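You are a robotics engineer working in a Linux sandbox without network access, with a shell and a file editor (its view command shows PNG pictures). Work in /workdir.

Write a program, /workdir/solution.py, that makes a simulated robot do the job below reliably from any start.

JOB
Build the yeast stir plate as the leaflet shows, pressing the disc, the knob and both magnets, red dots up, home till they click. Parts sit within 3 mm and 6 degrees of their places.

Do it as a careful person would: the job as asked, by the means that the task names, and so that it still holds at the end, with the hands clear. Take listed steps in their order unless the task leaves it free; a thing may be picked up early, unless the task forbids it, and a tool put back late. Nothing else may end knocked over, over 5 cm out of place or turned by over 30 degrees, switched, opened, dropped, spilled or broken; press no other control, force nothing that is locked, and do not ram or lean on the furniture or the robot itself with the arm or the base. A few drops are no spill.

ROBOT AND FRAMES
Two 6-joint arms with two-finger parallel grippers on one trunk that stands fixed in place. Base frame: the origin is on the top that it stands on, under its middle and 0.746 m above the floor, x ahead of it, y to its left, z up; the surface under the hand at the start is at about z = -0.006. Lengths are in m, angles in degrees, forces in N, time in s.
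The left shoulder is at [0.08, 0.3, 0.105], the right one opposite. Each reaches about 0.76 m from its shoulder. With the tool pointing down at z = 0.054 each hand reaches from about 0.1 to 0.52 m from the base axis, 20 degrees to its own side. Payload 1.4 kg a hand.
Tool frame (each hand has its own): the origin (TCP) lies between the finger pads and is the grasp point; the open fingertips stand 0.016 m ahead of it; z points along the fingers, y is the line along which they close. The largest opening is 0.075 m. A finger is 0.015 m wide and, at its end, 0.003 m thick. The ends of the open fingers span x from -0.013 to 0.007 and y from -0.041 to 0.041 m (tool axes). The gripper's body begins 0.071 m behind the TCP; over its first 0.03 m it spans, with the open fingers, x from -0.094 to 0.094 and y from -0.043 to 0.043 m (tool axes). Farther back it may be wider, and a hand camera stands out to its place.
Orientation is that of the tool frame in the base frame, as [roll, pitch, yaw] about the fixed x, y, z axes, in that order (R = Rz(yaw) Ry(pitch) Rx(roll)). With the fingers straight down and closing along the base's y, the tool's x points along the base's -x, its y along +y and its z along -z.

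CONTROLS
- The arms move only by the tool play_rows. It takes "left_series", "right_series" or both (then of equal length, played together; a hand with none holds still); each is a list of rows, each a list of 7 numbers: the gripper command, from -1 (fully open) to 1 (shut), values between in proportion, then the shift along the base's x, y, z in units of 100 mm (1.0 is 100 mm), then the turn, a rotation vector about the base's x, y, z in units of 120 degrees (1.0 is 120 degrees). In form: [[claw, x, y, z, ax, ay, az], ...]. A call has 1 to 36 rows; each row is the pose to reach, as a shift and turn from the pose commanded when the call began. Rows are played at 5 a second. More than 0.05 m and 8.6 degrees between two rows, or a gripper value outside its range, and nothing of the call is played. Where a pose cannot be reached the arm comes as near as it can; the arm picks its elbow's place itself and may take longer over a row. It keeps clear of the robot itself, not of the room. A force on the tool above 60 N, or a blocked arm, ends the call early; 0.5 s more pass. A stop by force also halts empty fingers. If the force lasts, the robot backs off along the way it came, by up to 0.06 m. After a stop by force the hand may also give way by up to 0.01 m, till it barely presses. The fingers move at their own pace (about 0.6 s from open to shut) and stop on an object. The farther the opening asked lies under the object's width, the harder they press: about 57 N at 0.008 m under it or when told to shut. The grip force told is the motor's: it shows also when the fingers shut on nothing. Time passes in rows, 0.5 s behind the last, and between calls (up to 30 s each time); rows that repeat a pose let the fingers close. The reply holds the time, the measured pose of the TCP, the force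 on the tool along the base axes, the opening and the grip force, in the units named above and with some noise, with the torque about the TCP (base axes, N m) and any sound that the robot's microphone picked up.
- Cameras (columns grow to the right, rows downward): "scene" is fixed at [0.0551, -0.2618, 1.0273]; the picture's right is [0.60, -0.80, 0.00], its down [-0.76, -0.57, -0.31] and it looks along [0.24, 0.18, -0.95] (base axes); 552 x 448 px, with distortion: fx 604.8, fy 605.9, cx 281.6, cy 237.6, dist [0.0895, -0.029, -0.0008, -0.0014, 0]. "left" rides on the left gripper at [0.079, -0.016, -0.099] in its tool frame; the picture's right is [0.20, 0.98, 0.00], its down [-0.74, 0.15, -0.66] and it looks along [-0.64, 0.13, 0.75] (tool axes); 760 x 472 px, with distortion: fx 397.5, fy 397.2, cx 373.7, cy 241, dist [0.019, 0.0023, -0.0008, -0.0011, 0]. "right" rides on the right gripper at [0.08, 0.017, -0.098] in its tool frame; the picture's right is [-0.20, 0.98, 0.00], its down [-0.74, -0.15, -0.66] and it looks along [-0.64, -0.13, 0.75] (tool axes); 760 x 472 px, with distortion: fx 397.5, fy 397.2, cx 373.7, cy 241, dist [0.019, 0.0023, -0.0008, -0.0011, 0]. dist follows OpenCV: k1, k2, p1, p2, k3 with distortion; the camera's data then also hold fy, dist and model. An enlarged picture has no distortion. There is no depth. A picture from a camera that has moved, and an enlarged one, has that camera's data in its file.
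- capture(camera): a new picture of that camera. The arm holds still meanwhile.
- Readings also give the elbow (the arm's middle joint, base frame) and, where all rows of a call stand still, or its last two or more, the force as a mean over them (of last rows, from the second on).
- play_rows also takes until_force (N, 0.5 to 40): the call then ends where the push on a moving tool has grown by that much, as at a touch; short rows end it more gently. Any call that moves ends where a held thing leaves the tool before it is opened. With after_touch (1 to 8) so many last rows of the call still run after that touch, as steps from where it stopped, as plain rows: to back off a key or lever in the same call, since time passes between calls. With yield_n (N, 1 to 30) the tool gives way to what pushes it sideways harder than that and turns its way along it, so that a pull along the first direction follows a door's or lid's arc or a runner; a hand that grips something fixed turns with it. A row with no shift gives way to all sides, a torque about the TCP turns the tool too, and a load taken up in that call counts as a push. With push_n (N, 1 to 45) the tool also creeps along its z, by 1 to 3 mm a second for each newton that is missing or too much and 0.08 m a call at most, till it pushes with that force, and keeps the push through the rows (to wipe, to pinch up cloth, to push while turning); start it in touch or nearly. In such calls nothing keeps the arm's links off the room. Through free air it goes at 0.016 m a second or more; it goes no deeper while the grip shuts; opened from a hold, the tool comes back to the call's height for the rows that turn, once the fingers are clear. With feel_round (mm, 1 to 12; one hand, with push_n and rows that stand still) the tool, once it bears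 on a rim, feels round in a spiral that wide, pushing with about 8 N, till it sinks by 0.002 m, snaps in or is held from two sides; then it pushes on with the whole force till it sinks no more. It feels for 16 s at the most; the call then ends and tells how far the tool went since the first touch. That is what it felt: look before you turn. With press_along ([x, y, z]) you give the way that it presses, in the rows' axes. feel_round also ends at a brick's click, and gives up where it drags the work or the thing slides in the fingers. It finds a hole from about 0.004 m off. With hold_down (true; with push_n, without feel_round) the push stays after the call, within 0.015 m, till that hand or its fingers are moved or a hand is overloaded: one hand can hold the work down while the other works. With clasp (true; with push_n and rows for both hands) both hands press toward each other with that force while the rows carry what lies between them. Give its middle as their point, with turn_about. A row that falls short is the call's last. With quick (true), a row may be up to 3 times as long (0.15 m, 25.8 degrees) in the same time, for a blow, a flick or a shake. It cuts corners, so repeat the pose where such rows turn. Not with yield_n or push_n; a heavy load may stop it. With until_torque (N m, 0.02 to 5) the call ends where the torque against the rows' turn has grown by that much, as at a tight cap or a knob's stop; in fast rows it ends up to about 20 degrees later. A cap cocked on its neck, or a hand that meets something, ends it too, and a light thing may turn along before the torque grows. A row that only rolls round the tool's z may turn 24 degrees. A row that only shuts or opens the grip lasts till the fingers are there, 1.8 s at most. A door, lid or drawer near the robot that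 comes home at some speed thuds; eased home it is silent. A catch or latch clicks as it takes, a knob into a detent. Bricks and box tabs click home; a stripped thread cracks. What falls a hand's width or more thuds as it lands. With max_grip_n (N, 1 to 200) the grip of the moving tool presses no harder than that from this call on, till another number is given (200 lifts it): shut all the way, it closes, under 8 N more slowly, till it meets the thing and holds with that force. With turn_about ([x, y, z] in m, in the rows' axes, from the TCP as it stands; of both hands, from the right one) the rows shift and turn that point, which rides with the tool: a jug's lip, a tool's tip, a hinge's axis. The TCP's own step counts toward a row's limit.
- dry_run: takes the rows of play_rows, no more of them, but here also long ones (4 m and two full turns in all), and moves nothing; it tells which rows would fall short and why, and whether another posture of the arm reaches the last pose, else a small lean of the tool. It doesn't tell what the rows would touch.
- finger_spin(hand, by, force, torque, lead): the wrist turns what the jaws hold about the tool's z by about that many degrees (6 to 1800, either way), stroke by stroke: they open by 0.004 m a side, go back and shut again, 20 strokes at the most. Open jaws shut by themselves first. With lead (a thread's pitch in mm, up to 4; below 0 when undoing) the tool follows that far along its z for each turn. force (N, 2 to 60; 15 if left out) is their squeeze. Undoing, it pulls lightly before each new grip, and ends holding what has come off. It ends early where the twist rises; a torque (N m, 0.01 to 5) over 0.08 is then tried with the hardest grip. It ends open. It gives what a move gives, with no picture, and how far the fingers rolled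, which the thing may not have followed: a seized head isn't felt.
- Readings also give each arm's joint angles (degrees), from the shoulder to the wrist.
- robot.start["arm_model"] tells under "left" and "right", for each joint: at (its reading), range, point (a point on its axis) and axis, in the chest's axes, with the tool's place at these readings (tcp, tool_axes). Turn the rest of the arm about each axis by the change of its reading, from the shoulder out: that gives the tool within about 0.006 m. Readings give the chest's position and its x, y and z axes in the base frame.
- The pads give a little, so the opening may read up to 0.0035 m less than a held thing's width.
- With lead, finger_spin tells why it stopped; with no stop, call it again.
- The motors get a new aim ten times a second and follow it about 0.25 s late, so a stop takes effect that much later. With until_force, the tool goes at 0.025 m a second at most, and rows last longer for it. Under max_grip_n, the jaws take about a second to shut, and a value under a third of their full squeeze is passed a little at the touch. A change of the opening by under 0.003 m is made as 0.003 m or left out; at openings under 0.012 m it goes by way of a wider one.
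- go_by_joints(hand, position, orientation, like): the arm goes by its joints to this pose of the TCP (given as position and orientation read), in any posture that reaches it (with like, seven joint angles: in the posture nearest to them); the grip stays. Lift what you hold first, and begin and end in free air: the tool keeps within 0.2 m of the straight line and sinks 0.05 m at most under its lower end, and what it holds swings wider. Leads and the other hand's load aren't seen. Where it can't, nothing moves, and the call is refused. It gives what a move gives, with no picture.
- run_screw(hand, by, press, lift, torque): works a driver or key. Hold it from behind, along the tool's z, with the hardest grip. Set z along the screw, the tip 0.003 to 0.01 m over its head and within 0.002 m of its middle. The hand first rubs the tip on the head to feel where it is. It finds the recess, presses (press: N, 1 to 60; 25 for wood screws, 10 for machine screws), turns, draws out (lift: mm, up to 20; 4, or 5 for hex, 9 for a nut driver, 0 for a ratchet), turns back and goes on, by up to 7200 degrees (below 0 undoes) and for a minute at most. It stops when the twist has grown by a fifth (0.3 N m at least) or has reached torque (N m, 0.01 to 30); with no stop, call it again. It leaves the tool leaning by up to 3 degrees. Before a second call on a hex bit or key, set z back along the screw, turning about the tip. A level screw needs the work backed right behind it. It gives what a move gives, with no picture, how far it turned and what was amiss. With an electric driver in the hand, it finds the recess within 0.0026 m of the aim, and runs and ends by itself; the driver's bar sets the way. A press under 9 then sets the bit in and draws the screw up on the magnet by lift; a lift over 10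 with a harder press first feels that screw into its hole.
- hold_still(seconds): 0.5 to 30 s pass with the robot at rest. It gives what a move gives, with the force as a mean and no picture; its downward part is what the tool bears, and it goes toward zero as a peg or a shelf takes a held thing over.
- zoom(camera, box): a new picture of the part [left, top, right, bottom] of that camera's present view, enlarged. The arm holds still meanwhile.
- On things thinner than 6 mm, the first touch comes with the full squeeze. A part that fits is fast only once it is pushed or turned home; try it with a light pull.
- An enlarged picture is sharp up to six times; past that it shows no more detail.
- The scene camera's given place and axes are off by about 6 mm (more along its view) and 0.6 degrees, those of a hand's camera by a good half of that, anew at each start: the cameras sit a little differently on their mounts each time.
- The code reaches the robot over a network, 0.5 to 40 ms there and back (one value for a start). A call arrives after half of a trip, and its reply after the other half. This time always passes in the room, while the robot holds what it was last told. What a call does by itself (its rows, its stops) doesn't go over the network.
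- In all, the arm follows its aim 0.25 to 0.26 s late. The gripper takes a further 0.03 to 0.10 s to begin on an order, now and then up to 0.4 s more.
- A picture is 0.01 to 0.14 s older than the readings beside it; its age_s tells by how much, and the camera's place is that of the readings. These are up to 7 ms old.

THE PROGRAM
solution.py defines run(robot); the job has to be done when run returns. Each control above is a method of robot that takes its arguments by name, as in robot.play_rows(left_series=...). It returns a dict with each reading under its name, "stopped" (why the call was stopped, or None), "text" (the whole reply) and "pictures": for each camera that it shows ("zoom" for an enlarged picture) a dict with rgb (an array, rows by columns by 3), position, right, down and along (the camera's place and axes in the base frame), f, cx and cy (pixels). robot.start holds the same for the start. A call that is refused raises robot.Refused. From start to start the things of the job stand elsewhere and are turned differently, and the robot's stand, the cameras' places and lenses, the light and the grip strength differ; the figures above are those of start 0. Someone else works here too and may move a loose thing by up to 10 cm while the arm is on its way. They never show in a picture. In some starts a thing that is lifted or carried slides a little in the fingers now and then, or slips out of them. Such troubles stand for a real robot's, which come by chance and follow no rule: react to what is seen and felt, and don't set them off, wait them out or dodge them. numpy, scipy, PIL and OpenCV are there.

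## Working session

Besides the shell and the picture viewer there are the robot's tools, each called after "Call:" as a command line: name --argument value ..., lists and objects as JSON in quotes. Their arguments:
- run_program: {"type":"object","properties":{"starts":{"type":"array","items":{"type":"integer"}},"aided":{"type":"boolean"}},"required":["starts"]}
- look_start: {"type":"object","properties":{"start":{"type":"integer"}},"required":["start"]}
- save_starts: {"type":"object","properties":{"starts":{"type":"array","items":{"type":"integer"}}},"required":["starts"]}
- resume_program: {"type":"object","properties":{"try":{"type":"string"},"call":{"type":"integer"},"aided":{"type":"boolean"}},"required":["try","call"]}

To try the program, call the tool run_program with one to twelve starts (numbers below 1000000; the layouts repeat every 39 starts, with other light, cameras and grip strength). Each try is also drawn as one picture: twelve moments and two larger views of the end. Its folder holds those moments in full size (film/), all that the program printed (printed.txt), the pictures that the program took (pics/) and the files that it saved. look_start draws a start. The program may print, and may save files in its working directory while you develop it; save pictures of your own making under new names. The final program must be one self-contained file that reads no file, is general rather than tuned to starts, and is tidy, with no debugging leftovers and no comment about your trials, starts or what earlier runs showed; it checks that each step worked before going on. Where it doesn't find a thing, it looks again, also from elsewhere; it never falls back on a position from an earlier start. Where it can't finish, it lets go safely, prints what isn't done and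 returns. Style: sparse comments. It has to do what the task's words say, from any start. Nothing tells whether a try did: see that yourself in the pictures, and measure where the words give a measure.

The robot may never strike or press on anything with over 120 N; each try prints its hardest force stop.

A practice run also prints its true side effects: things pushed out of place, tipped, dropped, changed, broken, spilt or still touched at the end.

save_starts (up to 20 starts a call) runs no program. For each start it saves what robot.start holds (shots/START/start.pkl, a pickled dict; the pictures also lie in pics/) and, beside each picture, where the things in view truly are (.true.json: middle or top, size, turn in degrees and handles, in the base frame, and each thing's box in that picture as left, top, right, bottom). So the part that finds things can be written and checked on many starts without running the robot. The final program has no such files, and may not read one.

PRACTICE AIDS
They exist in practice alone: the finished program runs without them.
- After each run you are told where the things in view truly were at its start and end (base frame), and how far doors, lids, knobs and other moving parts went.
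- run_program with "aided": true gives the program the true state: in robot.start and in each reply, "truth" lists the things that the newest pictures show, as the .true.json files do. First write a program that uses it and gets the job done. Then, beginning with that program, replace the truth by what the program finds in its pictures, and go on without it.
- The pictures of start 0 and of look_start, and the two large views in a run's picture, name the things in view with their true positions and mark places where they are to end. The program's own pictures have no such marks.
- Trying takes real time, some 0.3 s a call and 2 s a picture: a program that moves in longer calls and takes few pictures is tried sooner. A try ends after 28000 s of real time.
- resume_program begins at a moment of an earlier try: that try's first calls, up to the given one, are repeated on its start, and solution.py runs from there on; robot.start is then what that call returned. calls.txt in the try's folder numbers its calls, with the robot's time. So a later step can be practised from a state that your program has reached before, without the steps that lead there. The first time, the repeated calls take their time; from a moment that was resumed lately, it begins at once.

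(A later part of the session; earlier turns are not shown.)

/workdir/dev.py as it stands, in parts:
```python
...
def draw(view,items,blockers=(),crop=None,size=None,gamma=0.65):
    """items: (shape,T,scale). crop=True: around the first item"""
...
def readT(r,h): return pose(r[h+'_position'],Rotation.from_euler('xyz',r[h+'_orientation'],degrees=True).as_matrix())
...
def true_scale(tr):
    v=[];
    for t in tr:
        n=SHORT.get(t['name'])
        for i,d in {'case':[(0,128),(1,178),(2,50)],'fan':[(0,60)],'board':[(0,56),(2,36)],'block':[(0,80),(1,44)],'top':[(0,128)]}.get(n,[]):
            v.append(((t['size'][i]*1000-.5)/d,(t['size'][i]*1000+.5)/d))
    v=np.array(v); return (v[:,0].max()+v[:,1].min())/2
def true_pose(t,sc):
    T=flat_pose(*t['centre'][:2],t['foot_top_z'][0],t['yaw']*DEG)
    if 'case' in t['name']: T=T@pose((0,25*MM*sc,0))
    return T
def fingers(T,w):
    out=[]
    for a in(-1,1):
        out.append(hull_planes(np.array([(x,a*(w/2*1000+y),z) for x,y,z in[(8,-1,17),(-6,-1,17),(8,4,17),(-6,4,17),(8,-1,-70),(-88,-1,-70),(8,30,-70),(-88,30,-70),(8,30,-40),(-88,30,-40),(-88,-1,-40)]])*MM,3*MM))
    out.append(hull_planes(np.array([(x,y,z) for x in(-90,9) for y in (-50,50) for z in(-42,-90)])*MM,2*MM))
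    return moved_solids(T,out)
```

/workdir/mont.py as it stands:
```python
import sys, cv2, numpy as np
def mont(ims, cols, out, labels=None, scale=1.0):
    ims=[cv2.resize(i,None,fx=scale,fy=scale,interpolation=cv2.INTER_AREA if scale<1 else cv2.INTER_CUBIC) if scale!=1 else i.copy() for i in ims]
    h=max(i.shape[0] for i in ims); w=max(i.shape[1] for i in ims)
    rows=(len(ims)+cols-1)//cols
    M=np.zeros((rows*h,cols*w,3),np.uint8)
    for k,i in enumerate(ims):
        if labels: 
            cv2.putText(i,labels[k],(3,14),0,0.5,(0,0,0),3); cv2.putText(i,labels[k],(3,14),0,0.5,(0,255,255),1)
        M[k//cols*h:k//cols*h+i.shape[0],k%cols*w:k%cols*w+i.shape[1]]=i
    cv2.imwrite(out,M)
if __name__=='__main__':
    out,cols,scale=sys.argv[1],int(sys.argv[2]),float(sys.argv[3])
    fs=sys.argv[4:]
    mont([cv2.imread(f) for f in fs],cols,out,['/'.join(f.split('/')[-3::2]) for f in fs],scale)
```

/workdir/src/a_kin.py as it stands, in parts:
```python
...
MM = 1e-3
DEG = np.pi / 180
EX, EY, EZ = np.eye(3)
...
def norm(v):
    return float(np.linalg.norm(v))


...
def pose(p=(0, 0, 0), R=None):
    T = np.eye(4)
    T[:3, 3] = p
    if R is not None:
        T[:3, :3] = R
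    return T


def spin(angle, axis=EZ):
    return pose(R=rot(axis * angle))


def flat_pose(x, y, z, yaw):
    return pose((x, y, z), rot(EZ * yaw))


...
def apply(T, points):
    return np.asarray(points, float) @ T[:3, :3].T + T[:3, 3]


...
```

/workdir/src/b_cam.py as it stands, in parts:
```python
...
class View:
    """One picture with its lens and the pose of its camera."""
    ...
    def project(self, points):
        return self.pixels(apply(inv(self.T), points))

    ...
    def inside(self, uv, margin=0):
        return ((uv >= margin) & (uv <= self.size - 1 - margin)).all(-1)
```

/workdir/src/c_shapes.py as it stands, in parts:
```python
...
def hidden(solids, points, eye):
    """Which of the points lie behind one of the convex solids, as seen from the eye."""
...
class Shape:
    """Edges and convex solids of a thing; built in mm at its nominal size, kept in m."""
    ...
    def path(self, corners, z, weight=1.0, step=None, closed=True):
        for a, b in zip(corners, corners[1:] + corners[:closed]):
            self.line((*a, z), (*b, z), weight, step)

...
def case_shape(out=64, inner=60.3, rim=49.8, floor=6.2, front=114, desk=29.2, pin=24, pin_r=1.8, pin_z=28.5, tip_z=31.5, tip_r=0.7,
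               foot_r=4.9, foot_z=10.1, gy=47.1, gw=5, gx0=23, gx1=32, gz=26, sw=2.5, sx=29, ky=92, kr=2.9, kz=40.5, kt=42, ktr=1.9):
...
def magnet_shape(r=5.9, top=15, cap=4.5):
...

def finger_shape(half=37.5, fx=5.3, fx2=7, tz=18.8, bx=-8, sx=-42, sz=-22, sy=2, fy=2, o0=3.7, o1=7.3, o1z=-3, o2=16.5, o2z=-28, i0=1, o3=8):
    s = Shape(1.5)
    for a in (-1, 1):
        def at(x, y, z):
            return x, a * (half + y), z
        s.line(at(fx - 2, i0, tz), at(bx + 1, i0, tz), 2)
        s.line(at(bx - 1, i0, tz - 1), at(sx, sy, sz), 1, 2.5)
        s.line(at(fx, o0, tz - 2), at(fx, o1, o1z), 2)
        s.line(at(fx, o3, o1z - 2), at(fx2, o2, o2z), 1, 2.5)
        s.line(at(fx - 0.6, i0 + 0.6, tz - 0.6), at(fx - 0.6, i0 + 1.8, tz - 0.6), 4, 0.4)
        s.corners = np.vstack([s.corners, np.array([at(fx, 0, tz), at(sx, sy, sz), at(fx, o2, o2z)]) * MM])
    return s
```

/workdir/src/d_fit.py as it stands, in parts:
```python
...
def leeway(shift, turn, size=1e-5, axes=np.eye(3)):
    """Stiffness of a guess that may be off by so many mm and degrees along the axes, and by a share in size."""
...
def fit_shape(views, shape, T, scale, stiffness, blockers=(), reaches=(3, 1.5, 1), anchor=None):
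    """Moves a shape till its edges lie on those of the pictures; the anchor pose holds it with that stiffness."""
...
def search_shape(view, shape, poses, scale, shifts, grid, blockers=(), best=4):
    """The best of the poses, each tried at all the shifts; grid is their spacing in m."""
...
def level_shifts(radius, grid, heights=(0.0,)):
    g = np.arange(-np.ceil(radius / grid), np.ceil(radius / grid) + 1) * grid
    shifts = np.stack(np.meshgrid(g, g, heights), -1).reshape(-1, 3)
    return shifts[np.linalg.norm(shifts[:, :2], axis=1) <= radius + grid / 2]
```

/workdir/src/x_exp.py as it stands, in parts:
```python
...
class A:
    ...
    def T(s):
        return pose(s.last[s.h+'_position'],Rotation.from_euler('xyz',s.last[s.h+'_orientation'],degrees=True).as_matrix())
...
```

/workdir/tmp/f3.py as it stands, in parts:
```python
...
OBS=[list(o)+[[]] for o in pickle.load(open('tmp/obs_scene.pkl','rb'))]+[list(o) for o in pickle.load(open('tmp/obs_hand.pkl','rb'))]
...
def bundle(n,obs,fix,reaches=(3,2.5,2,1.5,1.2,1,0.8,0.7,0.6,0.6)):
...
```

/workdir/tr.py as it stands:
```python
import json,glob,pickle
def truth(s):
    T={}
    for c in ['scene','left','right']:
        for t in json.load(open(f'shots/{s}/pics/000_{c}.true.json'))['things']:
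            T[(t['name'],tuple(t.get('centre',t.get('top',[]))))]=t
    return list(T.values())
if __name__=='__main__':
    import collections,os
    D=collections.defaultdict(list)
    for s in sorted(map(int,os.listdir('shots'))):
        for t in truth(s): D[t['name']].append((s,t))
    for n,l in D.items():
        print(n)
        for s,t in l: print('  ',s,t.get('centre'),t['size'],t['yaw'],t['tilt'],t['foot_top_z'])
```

```bash
cd /workdir; sed -i 's/fx=5.3, fx2=7, tz=18.8, bx=-8, sx=-42, sz=-22, sy=2, fy=2, o0=3.7, o1=7.3, o1z=-3, o2=16.5, o2z=-28, i0=1, o3=8/fx=6.8, fx2=7, tz=16.4, bx=-6.3, sx=-37.7, sz=-22, sy=1.1, fy=2, o0=2.75, o1=5.9, o1z=-3, o2=13.7, o2z=-28, i0=0.3, o3=5.3/' src/c_shapes.py
cat > tmp/f7.py <<'E'
sys=__import__('sys');sys.path.insert(0,'.');sys.path.insert(0,'tmp')
from f3 import *
from tr import truth
Z=[list(o) for o in pickle.load(open('tmp/obs_z.pkl','rb'))]
obs=[o for o in OBS if o[0]=='case']+Z
sh=bundle('case',obs,['out','tip_r'],reaches=(1.2,1,1,.8,.7,.6,.6,.6))
ims=[]
for c in ((27,47,22),(24,24,22),(0,-92,35)):
    box=Shape(1);box.corners=(np.array(c)+np.array([[-10,-10,-10],[10,10,10],[10,-10,0],[-10,10,0]]))*MM
    L=[]
    for o in Z:
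        p=apply(o[2],np.array([c])*MM*o[3]);V=o[1]
        if V.inside(V.project(p),70)[0] and not hidden(o[4],p,V.T[:3,3])[0]: L.append((-V.focal[0]/norm(p-V.T[:3,3]),len(L),o))
    for j,(_,_,o) in enumerate(sorted(L)[:3 if c[0]==27 else 1]):
        s2=case_shape();s2.corners=box.corners;s2.samples=sh.samples[::2] if j!=1 else sh.samples[:1]
        ims.append(draw(o[1],[(s2,o[2],o[3])],crop=1,size=380,gamma=.5))
obs=[]
for run,st in (('005_start1',1),('005_start0',0)):
    L=pickle.load(open(f'runs/{run}/log.pkl','rb')); sc=true_scale(truth(st))
    for e in L:
        if e[0]!='pic' or e[2]=='scene' or e[1]!='magnet' or 'dist' in e[3]: continue
        V=View(e[3]);sh=magnet_shape();B=fingers(readT(e[4],e[2]),0.075)
        t=min([t for t in e[5]['truth'] if t['name']=='magnet'],key=lambda t:norm(V.project(np.array(t['centre']))-V.size/2))
        Ts=[flat_pose(*t['centre'],a*DEG)@spin(np.pi/2,EY)@pose((0,0,-.0075)) for a in range(0,360,10)]
        c=search_shape(V,sh,Ts,sc,level_shifts(0.025,0.001),0.001,B,best=10)
        f=max((fit_shape([V],sh,Tc,sc,leeway(8,5),B,reaches=(2,1,.6)) for Tc in c),key=lambda f:f.score)
        print(t['yaw'],round(np.degrees(np.arctan2(f.T[1,2],f.T[0,2]))),round(f.score,2),end='; ')
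        obs.append(['magnet',V,f.T,sc,B])
sh=bundle('magnet',obs,['r'],reaches=(1,.8,.6,.5,.4,.4))
ims+=[draw(o[1],[(sh,o[2],o[3])],crop=1.2,size=380) for o in obs[:10:2]]
mont(ims,5,'tmp/a.png')
E
python3 tmp/f7.py
```

```text
case out=64.00, inner=60.26, rim=49.43, floor=5.90, front=113.92, desk=28.73, pin=24.05, pin_r=1.95, pin_z=30.11, tip_z=33.09, tip_r=0.70, foot_r=4.93, foot_z=9.52, gy=47.14, gw=5.03, gx0=23.00, gx1=31.99, gz=25.70, sw=2.94, sx=29.10, ky=92.22, kr=2.92, kz=40.48, kt=41.79, ktr=1.95 [0.88 0.83 0.85 0.81 0.76 0.77 0.82 0.76 0.82 0.85 0.82 0.75 0.8  0.79 0.74 0.81 0.77 0.76 0.83 0.77 0.74 0.89 0.92 0.8  0.83 0.76 0.75 0.81 0.81 0.82 0.79 0.87 0.83
 0.65 0.77 0.73 0.9  0.8  0.8  0.76 0.86 0.79 0.74 0.79 0.81 0.78 0.63 0.71 0.86 0.83 0.58 0.65 0.86 0.84 0.81 0.74 0.73 0.79]
72.0 165 0.76; 72.0 -18 0.74; 72.0 -17 0.88; -145.0 -50 0.77; -145.0 -53 0.79; -145.0 128 0.77; 3.0 -85 0.74; 3.0 -85 0.85; 3.0 96 0.75; -71.0 -157 0.83; -71.0 -162 0.76; -71.0 21 0.89; magnet r=5.90, top=15.35, cap=4.68 [0.74 0.79 0.9  0.78 0.81 0.79 0.72 0.89 0.74 0.82 0.74 0.9 ]
```

View /workdir/tmp/a.png

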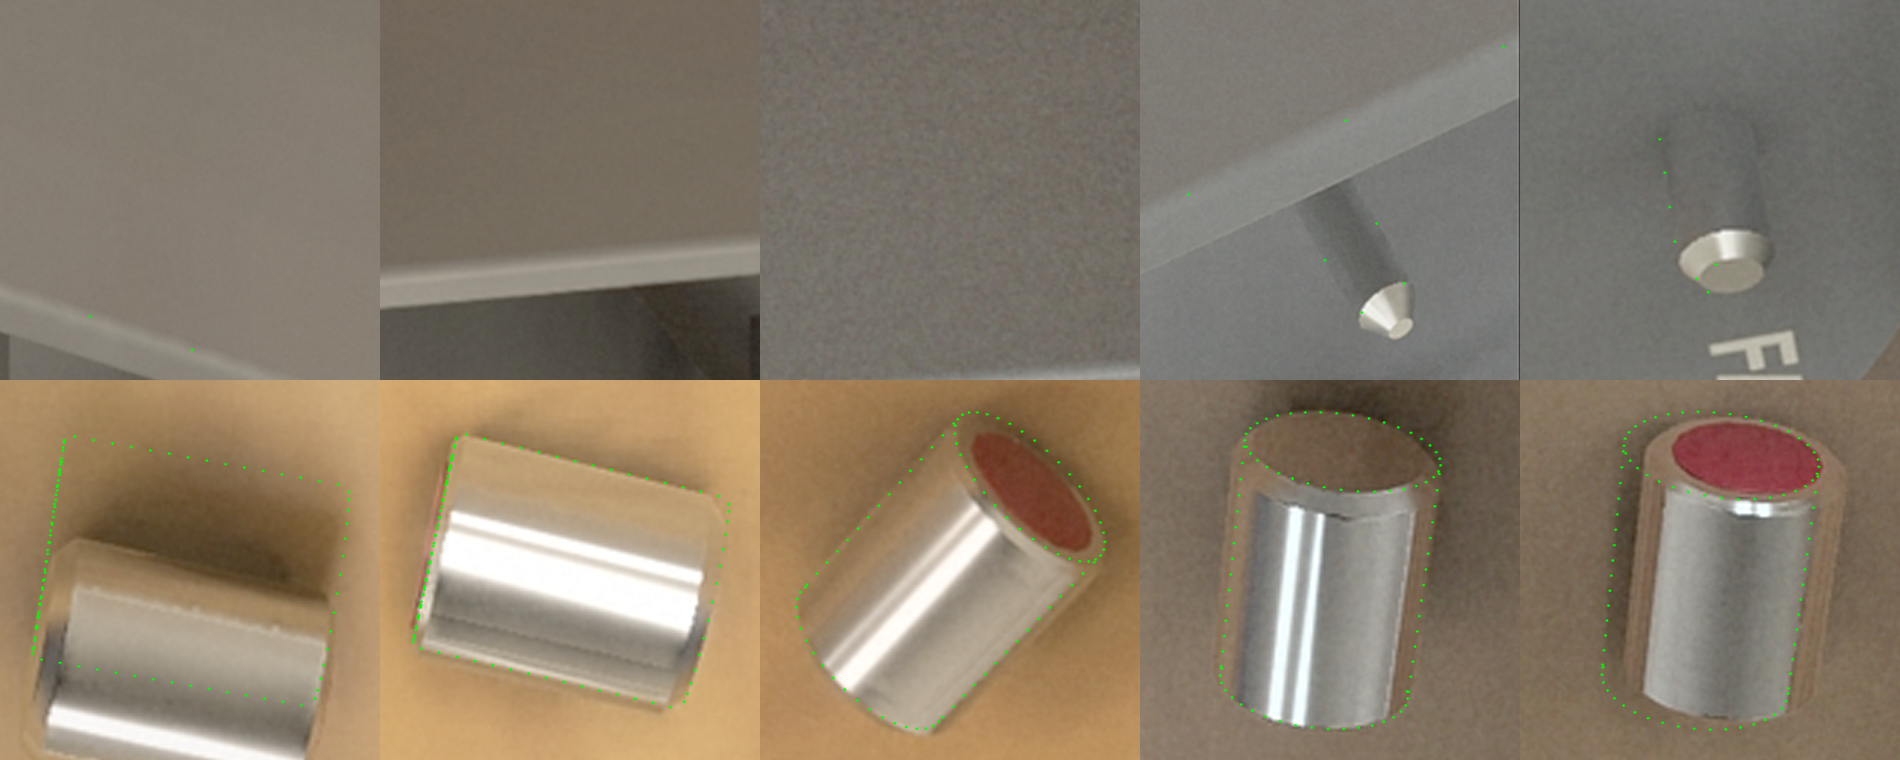

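```bash
cd /workdir && ls -la . src tmp runs && cat src/a_kin.py src/b_cam.py
```

```text
.:
total 84
drwxr-xr-x  8 agent agent  4096 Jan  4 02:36 .
drwxr-xr-x 22 root  root   4096 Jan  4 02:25 ..
-rw-r--r--  1 agent agent  2337 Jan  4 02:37 dev.py
-rw-r--r--  1 agent agent   838 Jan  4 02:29 mont.py
drwxr-xr-x  2 agent agent  4096 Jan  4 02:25 pics
drwxr-xr-x 10 agent agent  4096 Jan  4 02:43 runs
drwxr-xr-x 22 agent agent  4096 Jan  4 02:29 shots
-rw-r--r--  1 agent agent 36141 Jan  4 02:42 solution.py
drwxr-xr-x  2 agent agent  4096 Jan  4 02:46 src
drwxr-xr-x  3 agent agent  4096 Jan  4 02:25 start0
drwxr-xr-x  2 agent agent  4096 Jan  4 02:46 tmp
-rw-r--r--  1 agent agent   595 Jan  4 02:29 tr.py

runs:
total 40
drwxr-xr-x 10 agent agent 4096 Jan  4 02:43 .
drwxr-xr-x  8 agent agent 4096 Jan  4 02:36 ..
drwxr-xr-x  4 agent agent 4096 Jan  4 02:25 001_start0
drwxr-xr-x  4 agent agent 4096 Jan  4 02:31 003_start0
drwxr-xr-x  4 agent agent 4096 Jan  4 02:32 004_start8
drwxr-xr-x  4 agent agent 4096 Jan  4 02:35 005_start0
drwxr-xr-x  4 agent agent 4096 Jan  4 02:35 005_start1
drwxr-xr-x  4 agent agent 4096 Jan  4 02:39 006_start2
drwxr-xr-x  4 agent agent 4096 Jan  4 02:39 006_start7
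drwxr-xr-x  4 agent agent 4096 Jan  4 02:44 007_start1

src:
total 56
drwxr-xr-x 2 agent agent 4096 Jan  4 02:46 .
drwxr-xr-x 8 agent agent 4096 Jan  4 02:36 ..
-rw-r--r-- 1 agent agent 4476 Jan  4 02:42 a_kin.py
-rw-r--r-- 1 agent agent 1847 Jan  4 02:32 b_cam.py
-rw-r--r-- 1 agent agent 9420 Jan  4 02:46 c_shapes.py
-rw-r--r-- 1 agent agent 8585 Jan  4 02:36 d_fit.py
-rw-r--r-- 1 agent agent 5501 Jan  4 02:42 e_world.py
-rw-r--r-- 1 agent agent 2934 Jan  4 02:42 x_exp.py

tmp:
total 106204
drwxr-xr-x 2 agent agent     4096 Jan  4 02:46 .
drwxr-xr-x 8 agent agent     4096 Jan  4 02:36 ..
-rw-r--r-- 1 agent agent  1333782 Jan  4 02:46 a.png
-rw-r--r-- 1 agent agent  2016189 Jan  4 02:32 b.png
-rw-r--r-- 1 agent agent   196238 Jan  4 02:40 cal.pkl
-rw-r--r-- 1 agent agent     1498 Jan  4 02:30 e1.py
-rw-r--r-- 1 agent agent      557 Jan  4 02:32 e2.py
-rw-r--r-- 1 agent agent     1370 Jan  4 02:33 e3.py
-rw-r--r-- 1 agent agent     1024 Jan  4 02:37 e4.py
-rw-r--r-- 1 agent agent     3389 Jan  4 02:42 e5.py
-rw-r--r-- 1 agent agent     1026 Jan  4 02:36 f1.py
-rw-r--r-- 1 agent agent     1687 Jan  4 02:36 f2.py
-rw-r--r-- 1 agent agent     2200 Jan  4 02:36 f3.py
-rw-r--r-- 1 agent agent     1174 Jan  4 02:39 f4.py
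-rw-r--r-- 1 agent agent     1526 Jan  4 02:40 f5.py
-rw-r--r-- 1 agent agent     2678 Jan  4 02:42 f6.py
-rw-r--r-- 1 agent agent     1899 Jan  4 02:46 f7.py
-rw-r--r-- 1 agent agent 51784037 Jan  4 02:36 obs_hand.pkl
-rw-r--r-- 1 agent agent 13394479 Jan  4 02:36 obs_scene.pkl
-rw-r--r-- 1 agent agent 39952477 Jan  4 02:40 obs_z.pkl
-rw-r--r-- 1 agent agent      951 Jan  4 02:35 rect.py
import time

import cv2
import numpy as np
from scipy import ndimage, optimize
from scipy.spatial import ConvexHull
from scipy.spatial.transform import Rotation

MM = 1e-3
DEG = np.pi / 180
EX, EY, EZ = np.eye(3)
HANDS = ("left", "right")


# ---------------------------------------------------------------- geometry

def unit(v):
    v = np.asarray(v, float)
    return v / np.maximum(np.linalg.norm(v, axis=-1, keepdims=True), 1e-12)


def norm(v):
    return float(np.linalg.norm(v))


def rot(vector):
    return cv2.Rodrigues(np.asarray(vector, float).reshape(3, 1))[0]


def rotvec(R):
    return Rotation.from_matrix(R).as_rotvec()


def pose(p=(0, 0, 0), R=None):
    T = np.eye(4)
    T[:3, 3] = p
    if R is not None:
        T[:3, :3] = R
    return T


def spin(angle, axis=EZ):
    return pose(R=rot(axis * angle))


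def flat_pose(x, y, z, yaw):
    return pose((x, y, z), rot(EZ * yaw))


def inv(T):
    return pose(-T[:3, :3].T @ T[:3, 3], T[:3, :3].T)


def apply(T, points):
    return np.asarray(points, float) @ T[:3, :3].T + T[:3, 3]


def shifted(T, shift):
    return pose(T[:3, 3] + shift, T[:3, :3])


def yaw_of(T):
    return np.arctan2(T[1, 0], T[0, 0])


def wrap(angle, period=2 * np.pi):
    return (angle + period / 2) % period - period / 2


def angle_between(a, b):
    return float(np.arccos(np.clip(unit(a) @ unit(b), -1, 1)))


def gap(A, B):
    """Shift and turn, in base axes, that lead from pose A to pose B."""
    return B[:3, 3] - A[:3, 3], rotvec(B[:3, :3] @ A[:3, :3].T)


def blend(A, B, t):
    shift, turn = gap(A, B)
    return pose(A[:3, 3] + t * shift, rot(t * turn) @ A[:3, :3])


# -------------------------------------------------------------- kinematics

ARM_BASE = {"left": np.array([0.06, 0.3, 0.105]), "right": np.array([0.06, -0.3, 0.105])}
SHOULDER, UPPER_ARM, WRIST_LINK = 0.02, 0.264, 0.074
FOREARM, FOREARM_BEND = np.hypot(0.245, 0.06), np.arctan2(0.06, 0.245)
WRIST_TO_TCP = np.array([0.044, 0, 0.1663])
TOOL_AT_ZERO = np.array([[0, 0, 1], [0, 1, 0], [-1, 0, 0.]])
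JOINT_LOW = np.radians([-148, -88, -88, -88, -88, -118])
JOINT_HIGH = np.radians([148, 118, 85, 88, 88, 118])


def joints_from_reading(hand, angles):
    q = np.radians(np.array(angles)[[0, 1, 3, 4, 5, 6]] - [0, 0, 90, 0, 90, 0])
    return q * [-1, 1, 1, 1, -1, -1] if hand == "left" else q


def read_pose(reply, hand):
    return pose(reply[hand + "_position"],
                Rotation.from_euler("xyz", reply[hand + "_orientation"], degrees=True).as_matrix())


def chain(hand, q):
    """Tool pose, and a point on each joint's axis with that axis."""
    R1 = rot(EZ * q[0])
    out, side = R1[:, 0], R1[:, 1]
    shoulder = ARM_BASE[hand] + SHOULDER * out
    elbow = shoulder + UPPER_ARM * (np.sin(q[1]) * out + np.cos(q[1]) * EZ)
    slope = q[1] + q[2] - FOREARM_BEND
    knuckle = elbow + FOREARM * (np.cos(slope) * out - np.sin(slope) * EZ)
    R4 = R1 @ rot(EY * (q[1] + q[2] + q[3]))
    wrist = knuckle + WRIST_LINK * R4[:, 0]
    R = R4 @ rot(-EZ * q[4]) @ rot(EX * q[5]) @ TOOL_AT_ZERO
    points = np.array([ARM_BASE[hand], shoulder, elbow, knuckle, wrist, wrist])
    axes = np.array([EZ, side, side, side, -R4[:, 2], R[:, 2]])
    return pose(wrist + R @ WRIST_TO_TCP, R), points, axes


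def solve_joints(hand, T, stretch=False):
    """Elbow-up joint angles for a tool pose, or None out of reach."""
    R = T[:3, :3]
    w = T[:3, 3] - R @ WRIST_TO_TCP - ARM_BASE[hand]
    q0 = np.arctan2(w[1], w[0])
    M = rot(-EZ * q0) @ R @ TOOL_AT_ZERO.T
    pitch = np.arctan2(-M[2, 0], M[0, 0])
    r = np.hypot(w[0], w[1]) - SHOULDER - WRIST_LINK * np.cos(pitch)
    z = w[2] + WRIST_LINK * np.sin(pitch)
    d = min(np.hypot(r, z), UPPER_ARM + FOREARM - 1e-6 * stretch)
    if not 0.05 < d < UPPER_ARM + FOREARM:
        return None
    q1 = np.arctan2(r, z) - np.arccos((UPPER_ARM ** 2 + d * d - FOREARM ** 2) / (2 * UPPER_ARM * d))
    inner = np.arccos((UPPER_ARM ** 2 + FOREARM ** 2 - d * d) / (2 * UPPER_ARM * FOREARM))
    q2 = np.pi / 2 - inner + FOREARM_BEND
    return np.array([q0, q1, q2, wrap(pitch - q1 - q2), -np.arcsin(np.clip(M[1, 0], -1, 1)),
                     np.arctan2(-M[1, 2], M[1, 1])])


def joint_margin(q):
    return -1.0 if q is None else float(np.minimum(q - JOINT_LOW, JOINT_HIGH - q).min())


def pointing_down(yaw, tilt=0.0):
    """Tool axes with the fingers down; a tilt above 0 swings them away from the camera's side."""
    return rot(EZ * yaw) @ np.diag([-1.0, 1, -1]) @ rot(-EY * tilt)


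# ----------------------------------------------------------------- cameras

class View:
    """One picture with its lens and the pose of its camera."""

    def __init__(self, picture):
        self.rgb = np.ascontiguousarray(picture["rgb"], dtype=np.uint8)
        self.size = np.array(self.rgb.shape[1::-1])
        self.focal = np.array([picture["f"], picture.get("fy", picture["f"])], float)
        self.centre = np.array([picture["cx"], picture["cy"]], float) - 0.5
        self.dist = np.array(picture.get("dist", np.zeros(5)), float)
        u, _, vt = np.linalg.svd(np.column_stack([picture["right"], picture["down"], picture["along"]]))
        self.T = pose(picture["position"], u @ vt)

    def pixels(self, local):
        z = np.maximum(local[..., 2], 1e-3)
        x, y = np.clip(local[..., 0] / z, -1.6, 1.6), np.clip(local[..., 1] / z, -1.6, 1.6)
        k1, k2, p1, p2, k3 = self.dist
        r2 = x * x + y * y
        gain = 1 + r2 * (k1 + r2 * (k2 + r2 * k3))
        u = x * gain + 2 * p1 * x * y + p2 * (r2 + 2 * x * x)
        v = y * gain + p1 * (r2 + 2 * y * y) + 2 * p2 * x * y
        return np.stack([u, v], -1) * self.focal + self.centre

    def project(self, points):
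        return self.pixels(apply(inv(self.T), points))

    def local_rays(self, uv):
        uv = np.asarray(uv, float)
        ray = np.concatenate([(uv - self.centre) / self.focal, np.ones(uv.shape[:-1] + (1,))], -1)
        for _ in range(4 if self.dist.any() else 0):
            ray[..., :2] -= (self.pixels(ray) - uv) / self.focal
        return ray

    def on_plane(self, uv, z):
        ray = self.local_rays(uv) @ self.T[:3, :3].T
        return self.T[:3, 3] + ray * ((z - self.T[2, 3]) / np.minimum(ray[..., 2:], -1e-3))

    def inside(self, uv, margin=0):
        return ((uv >= margin) & (uv <= self.size - 1 - margin)).all(-1)
```

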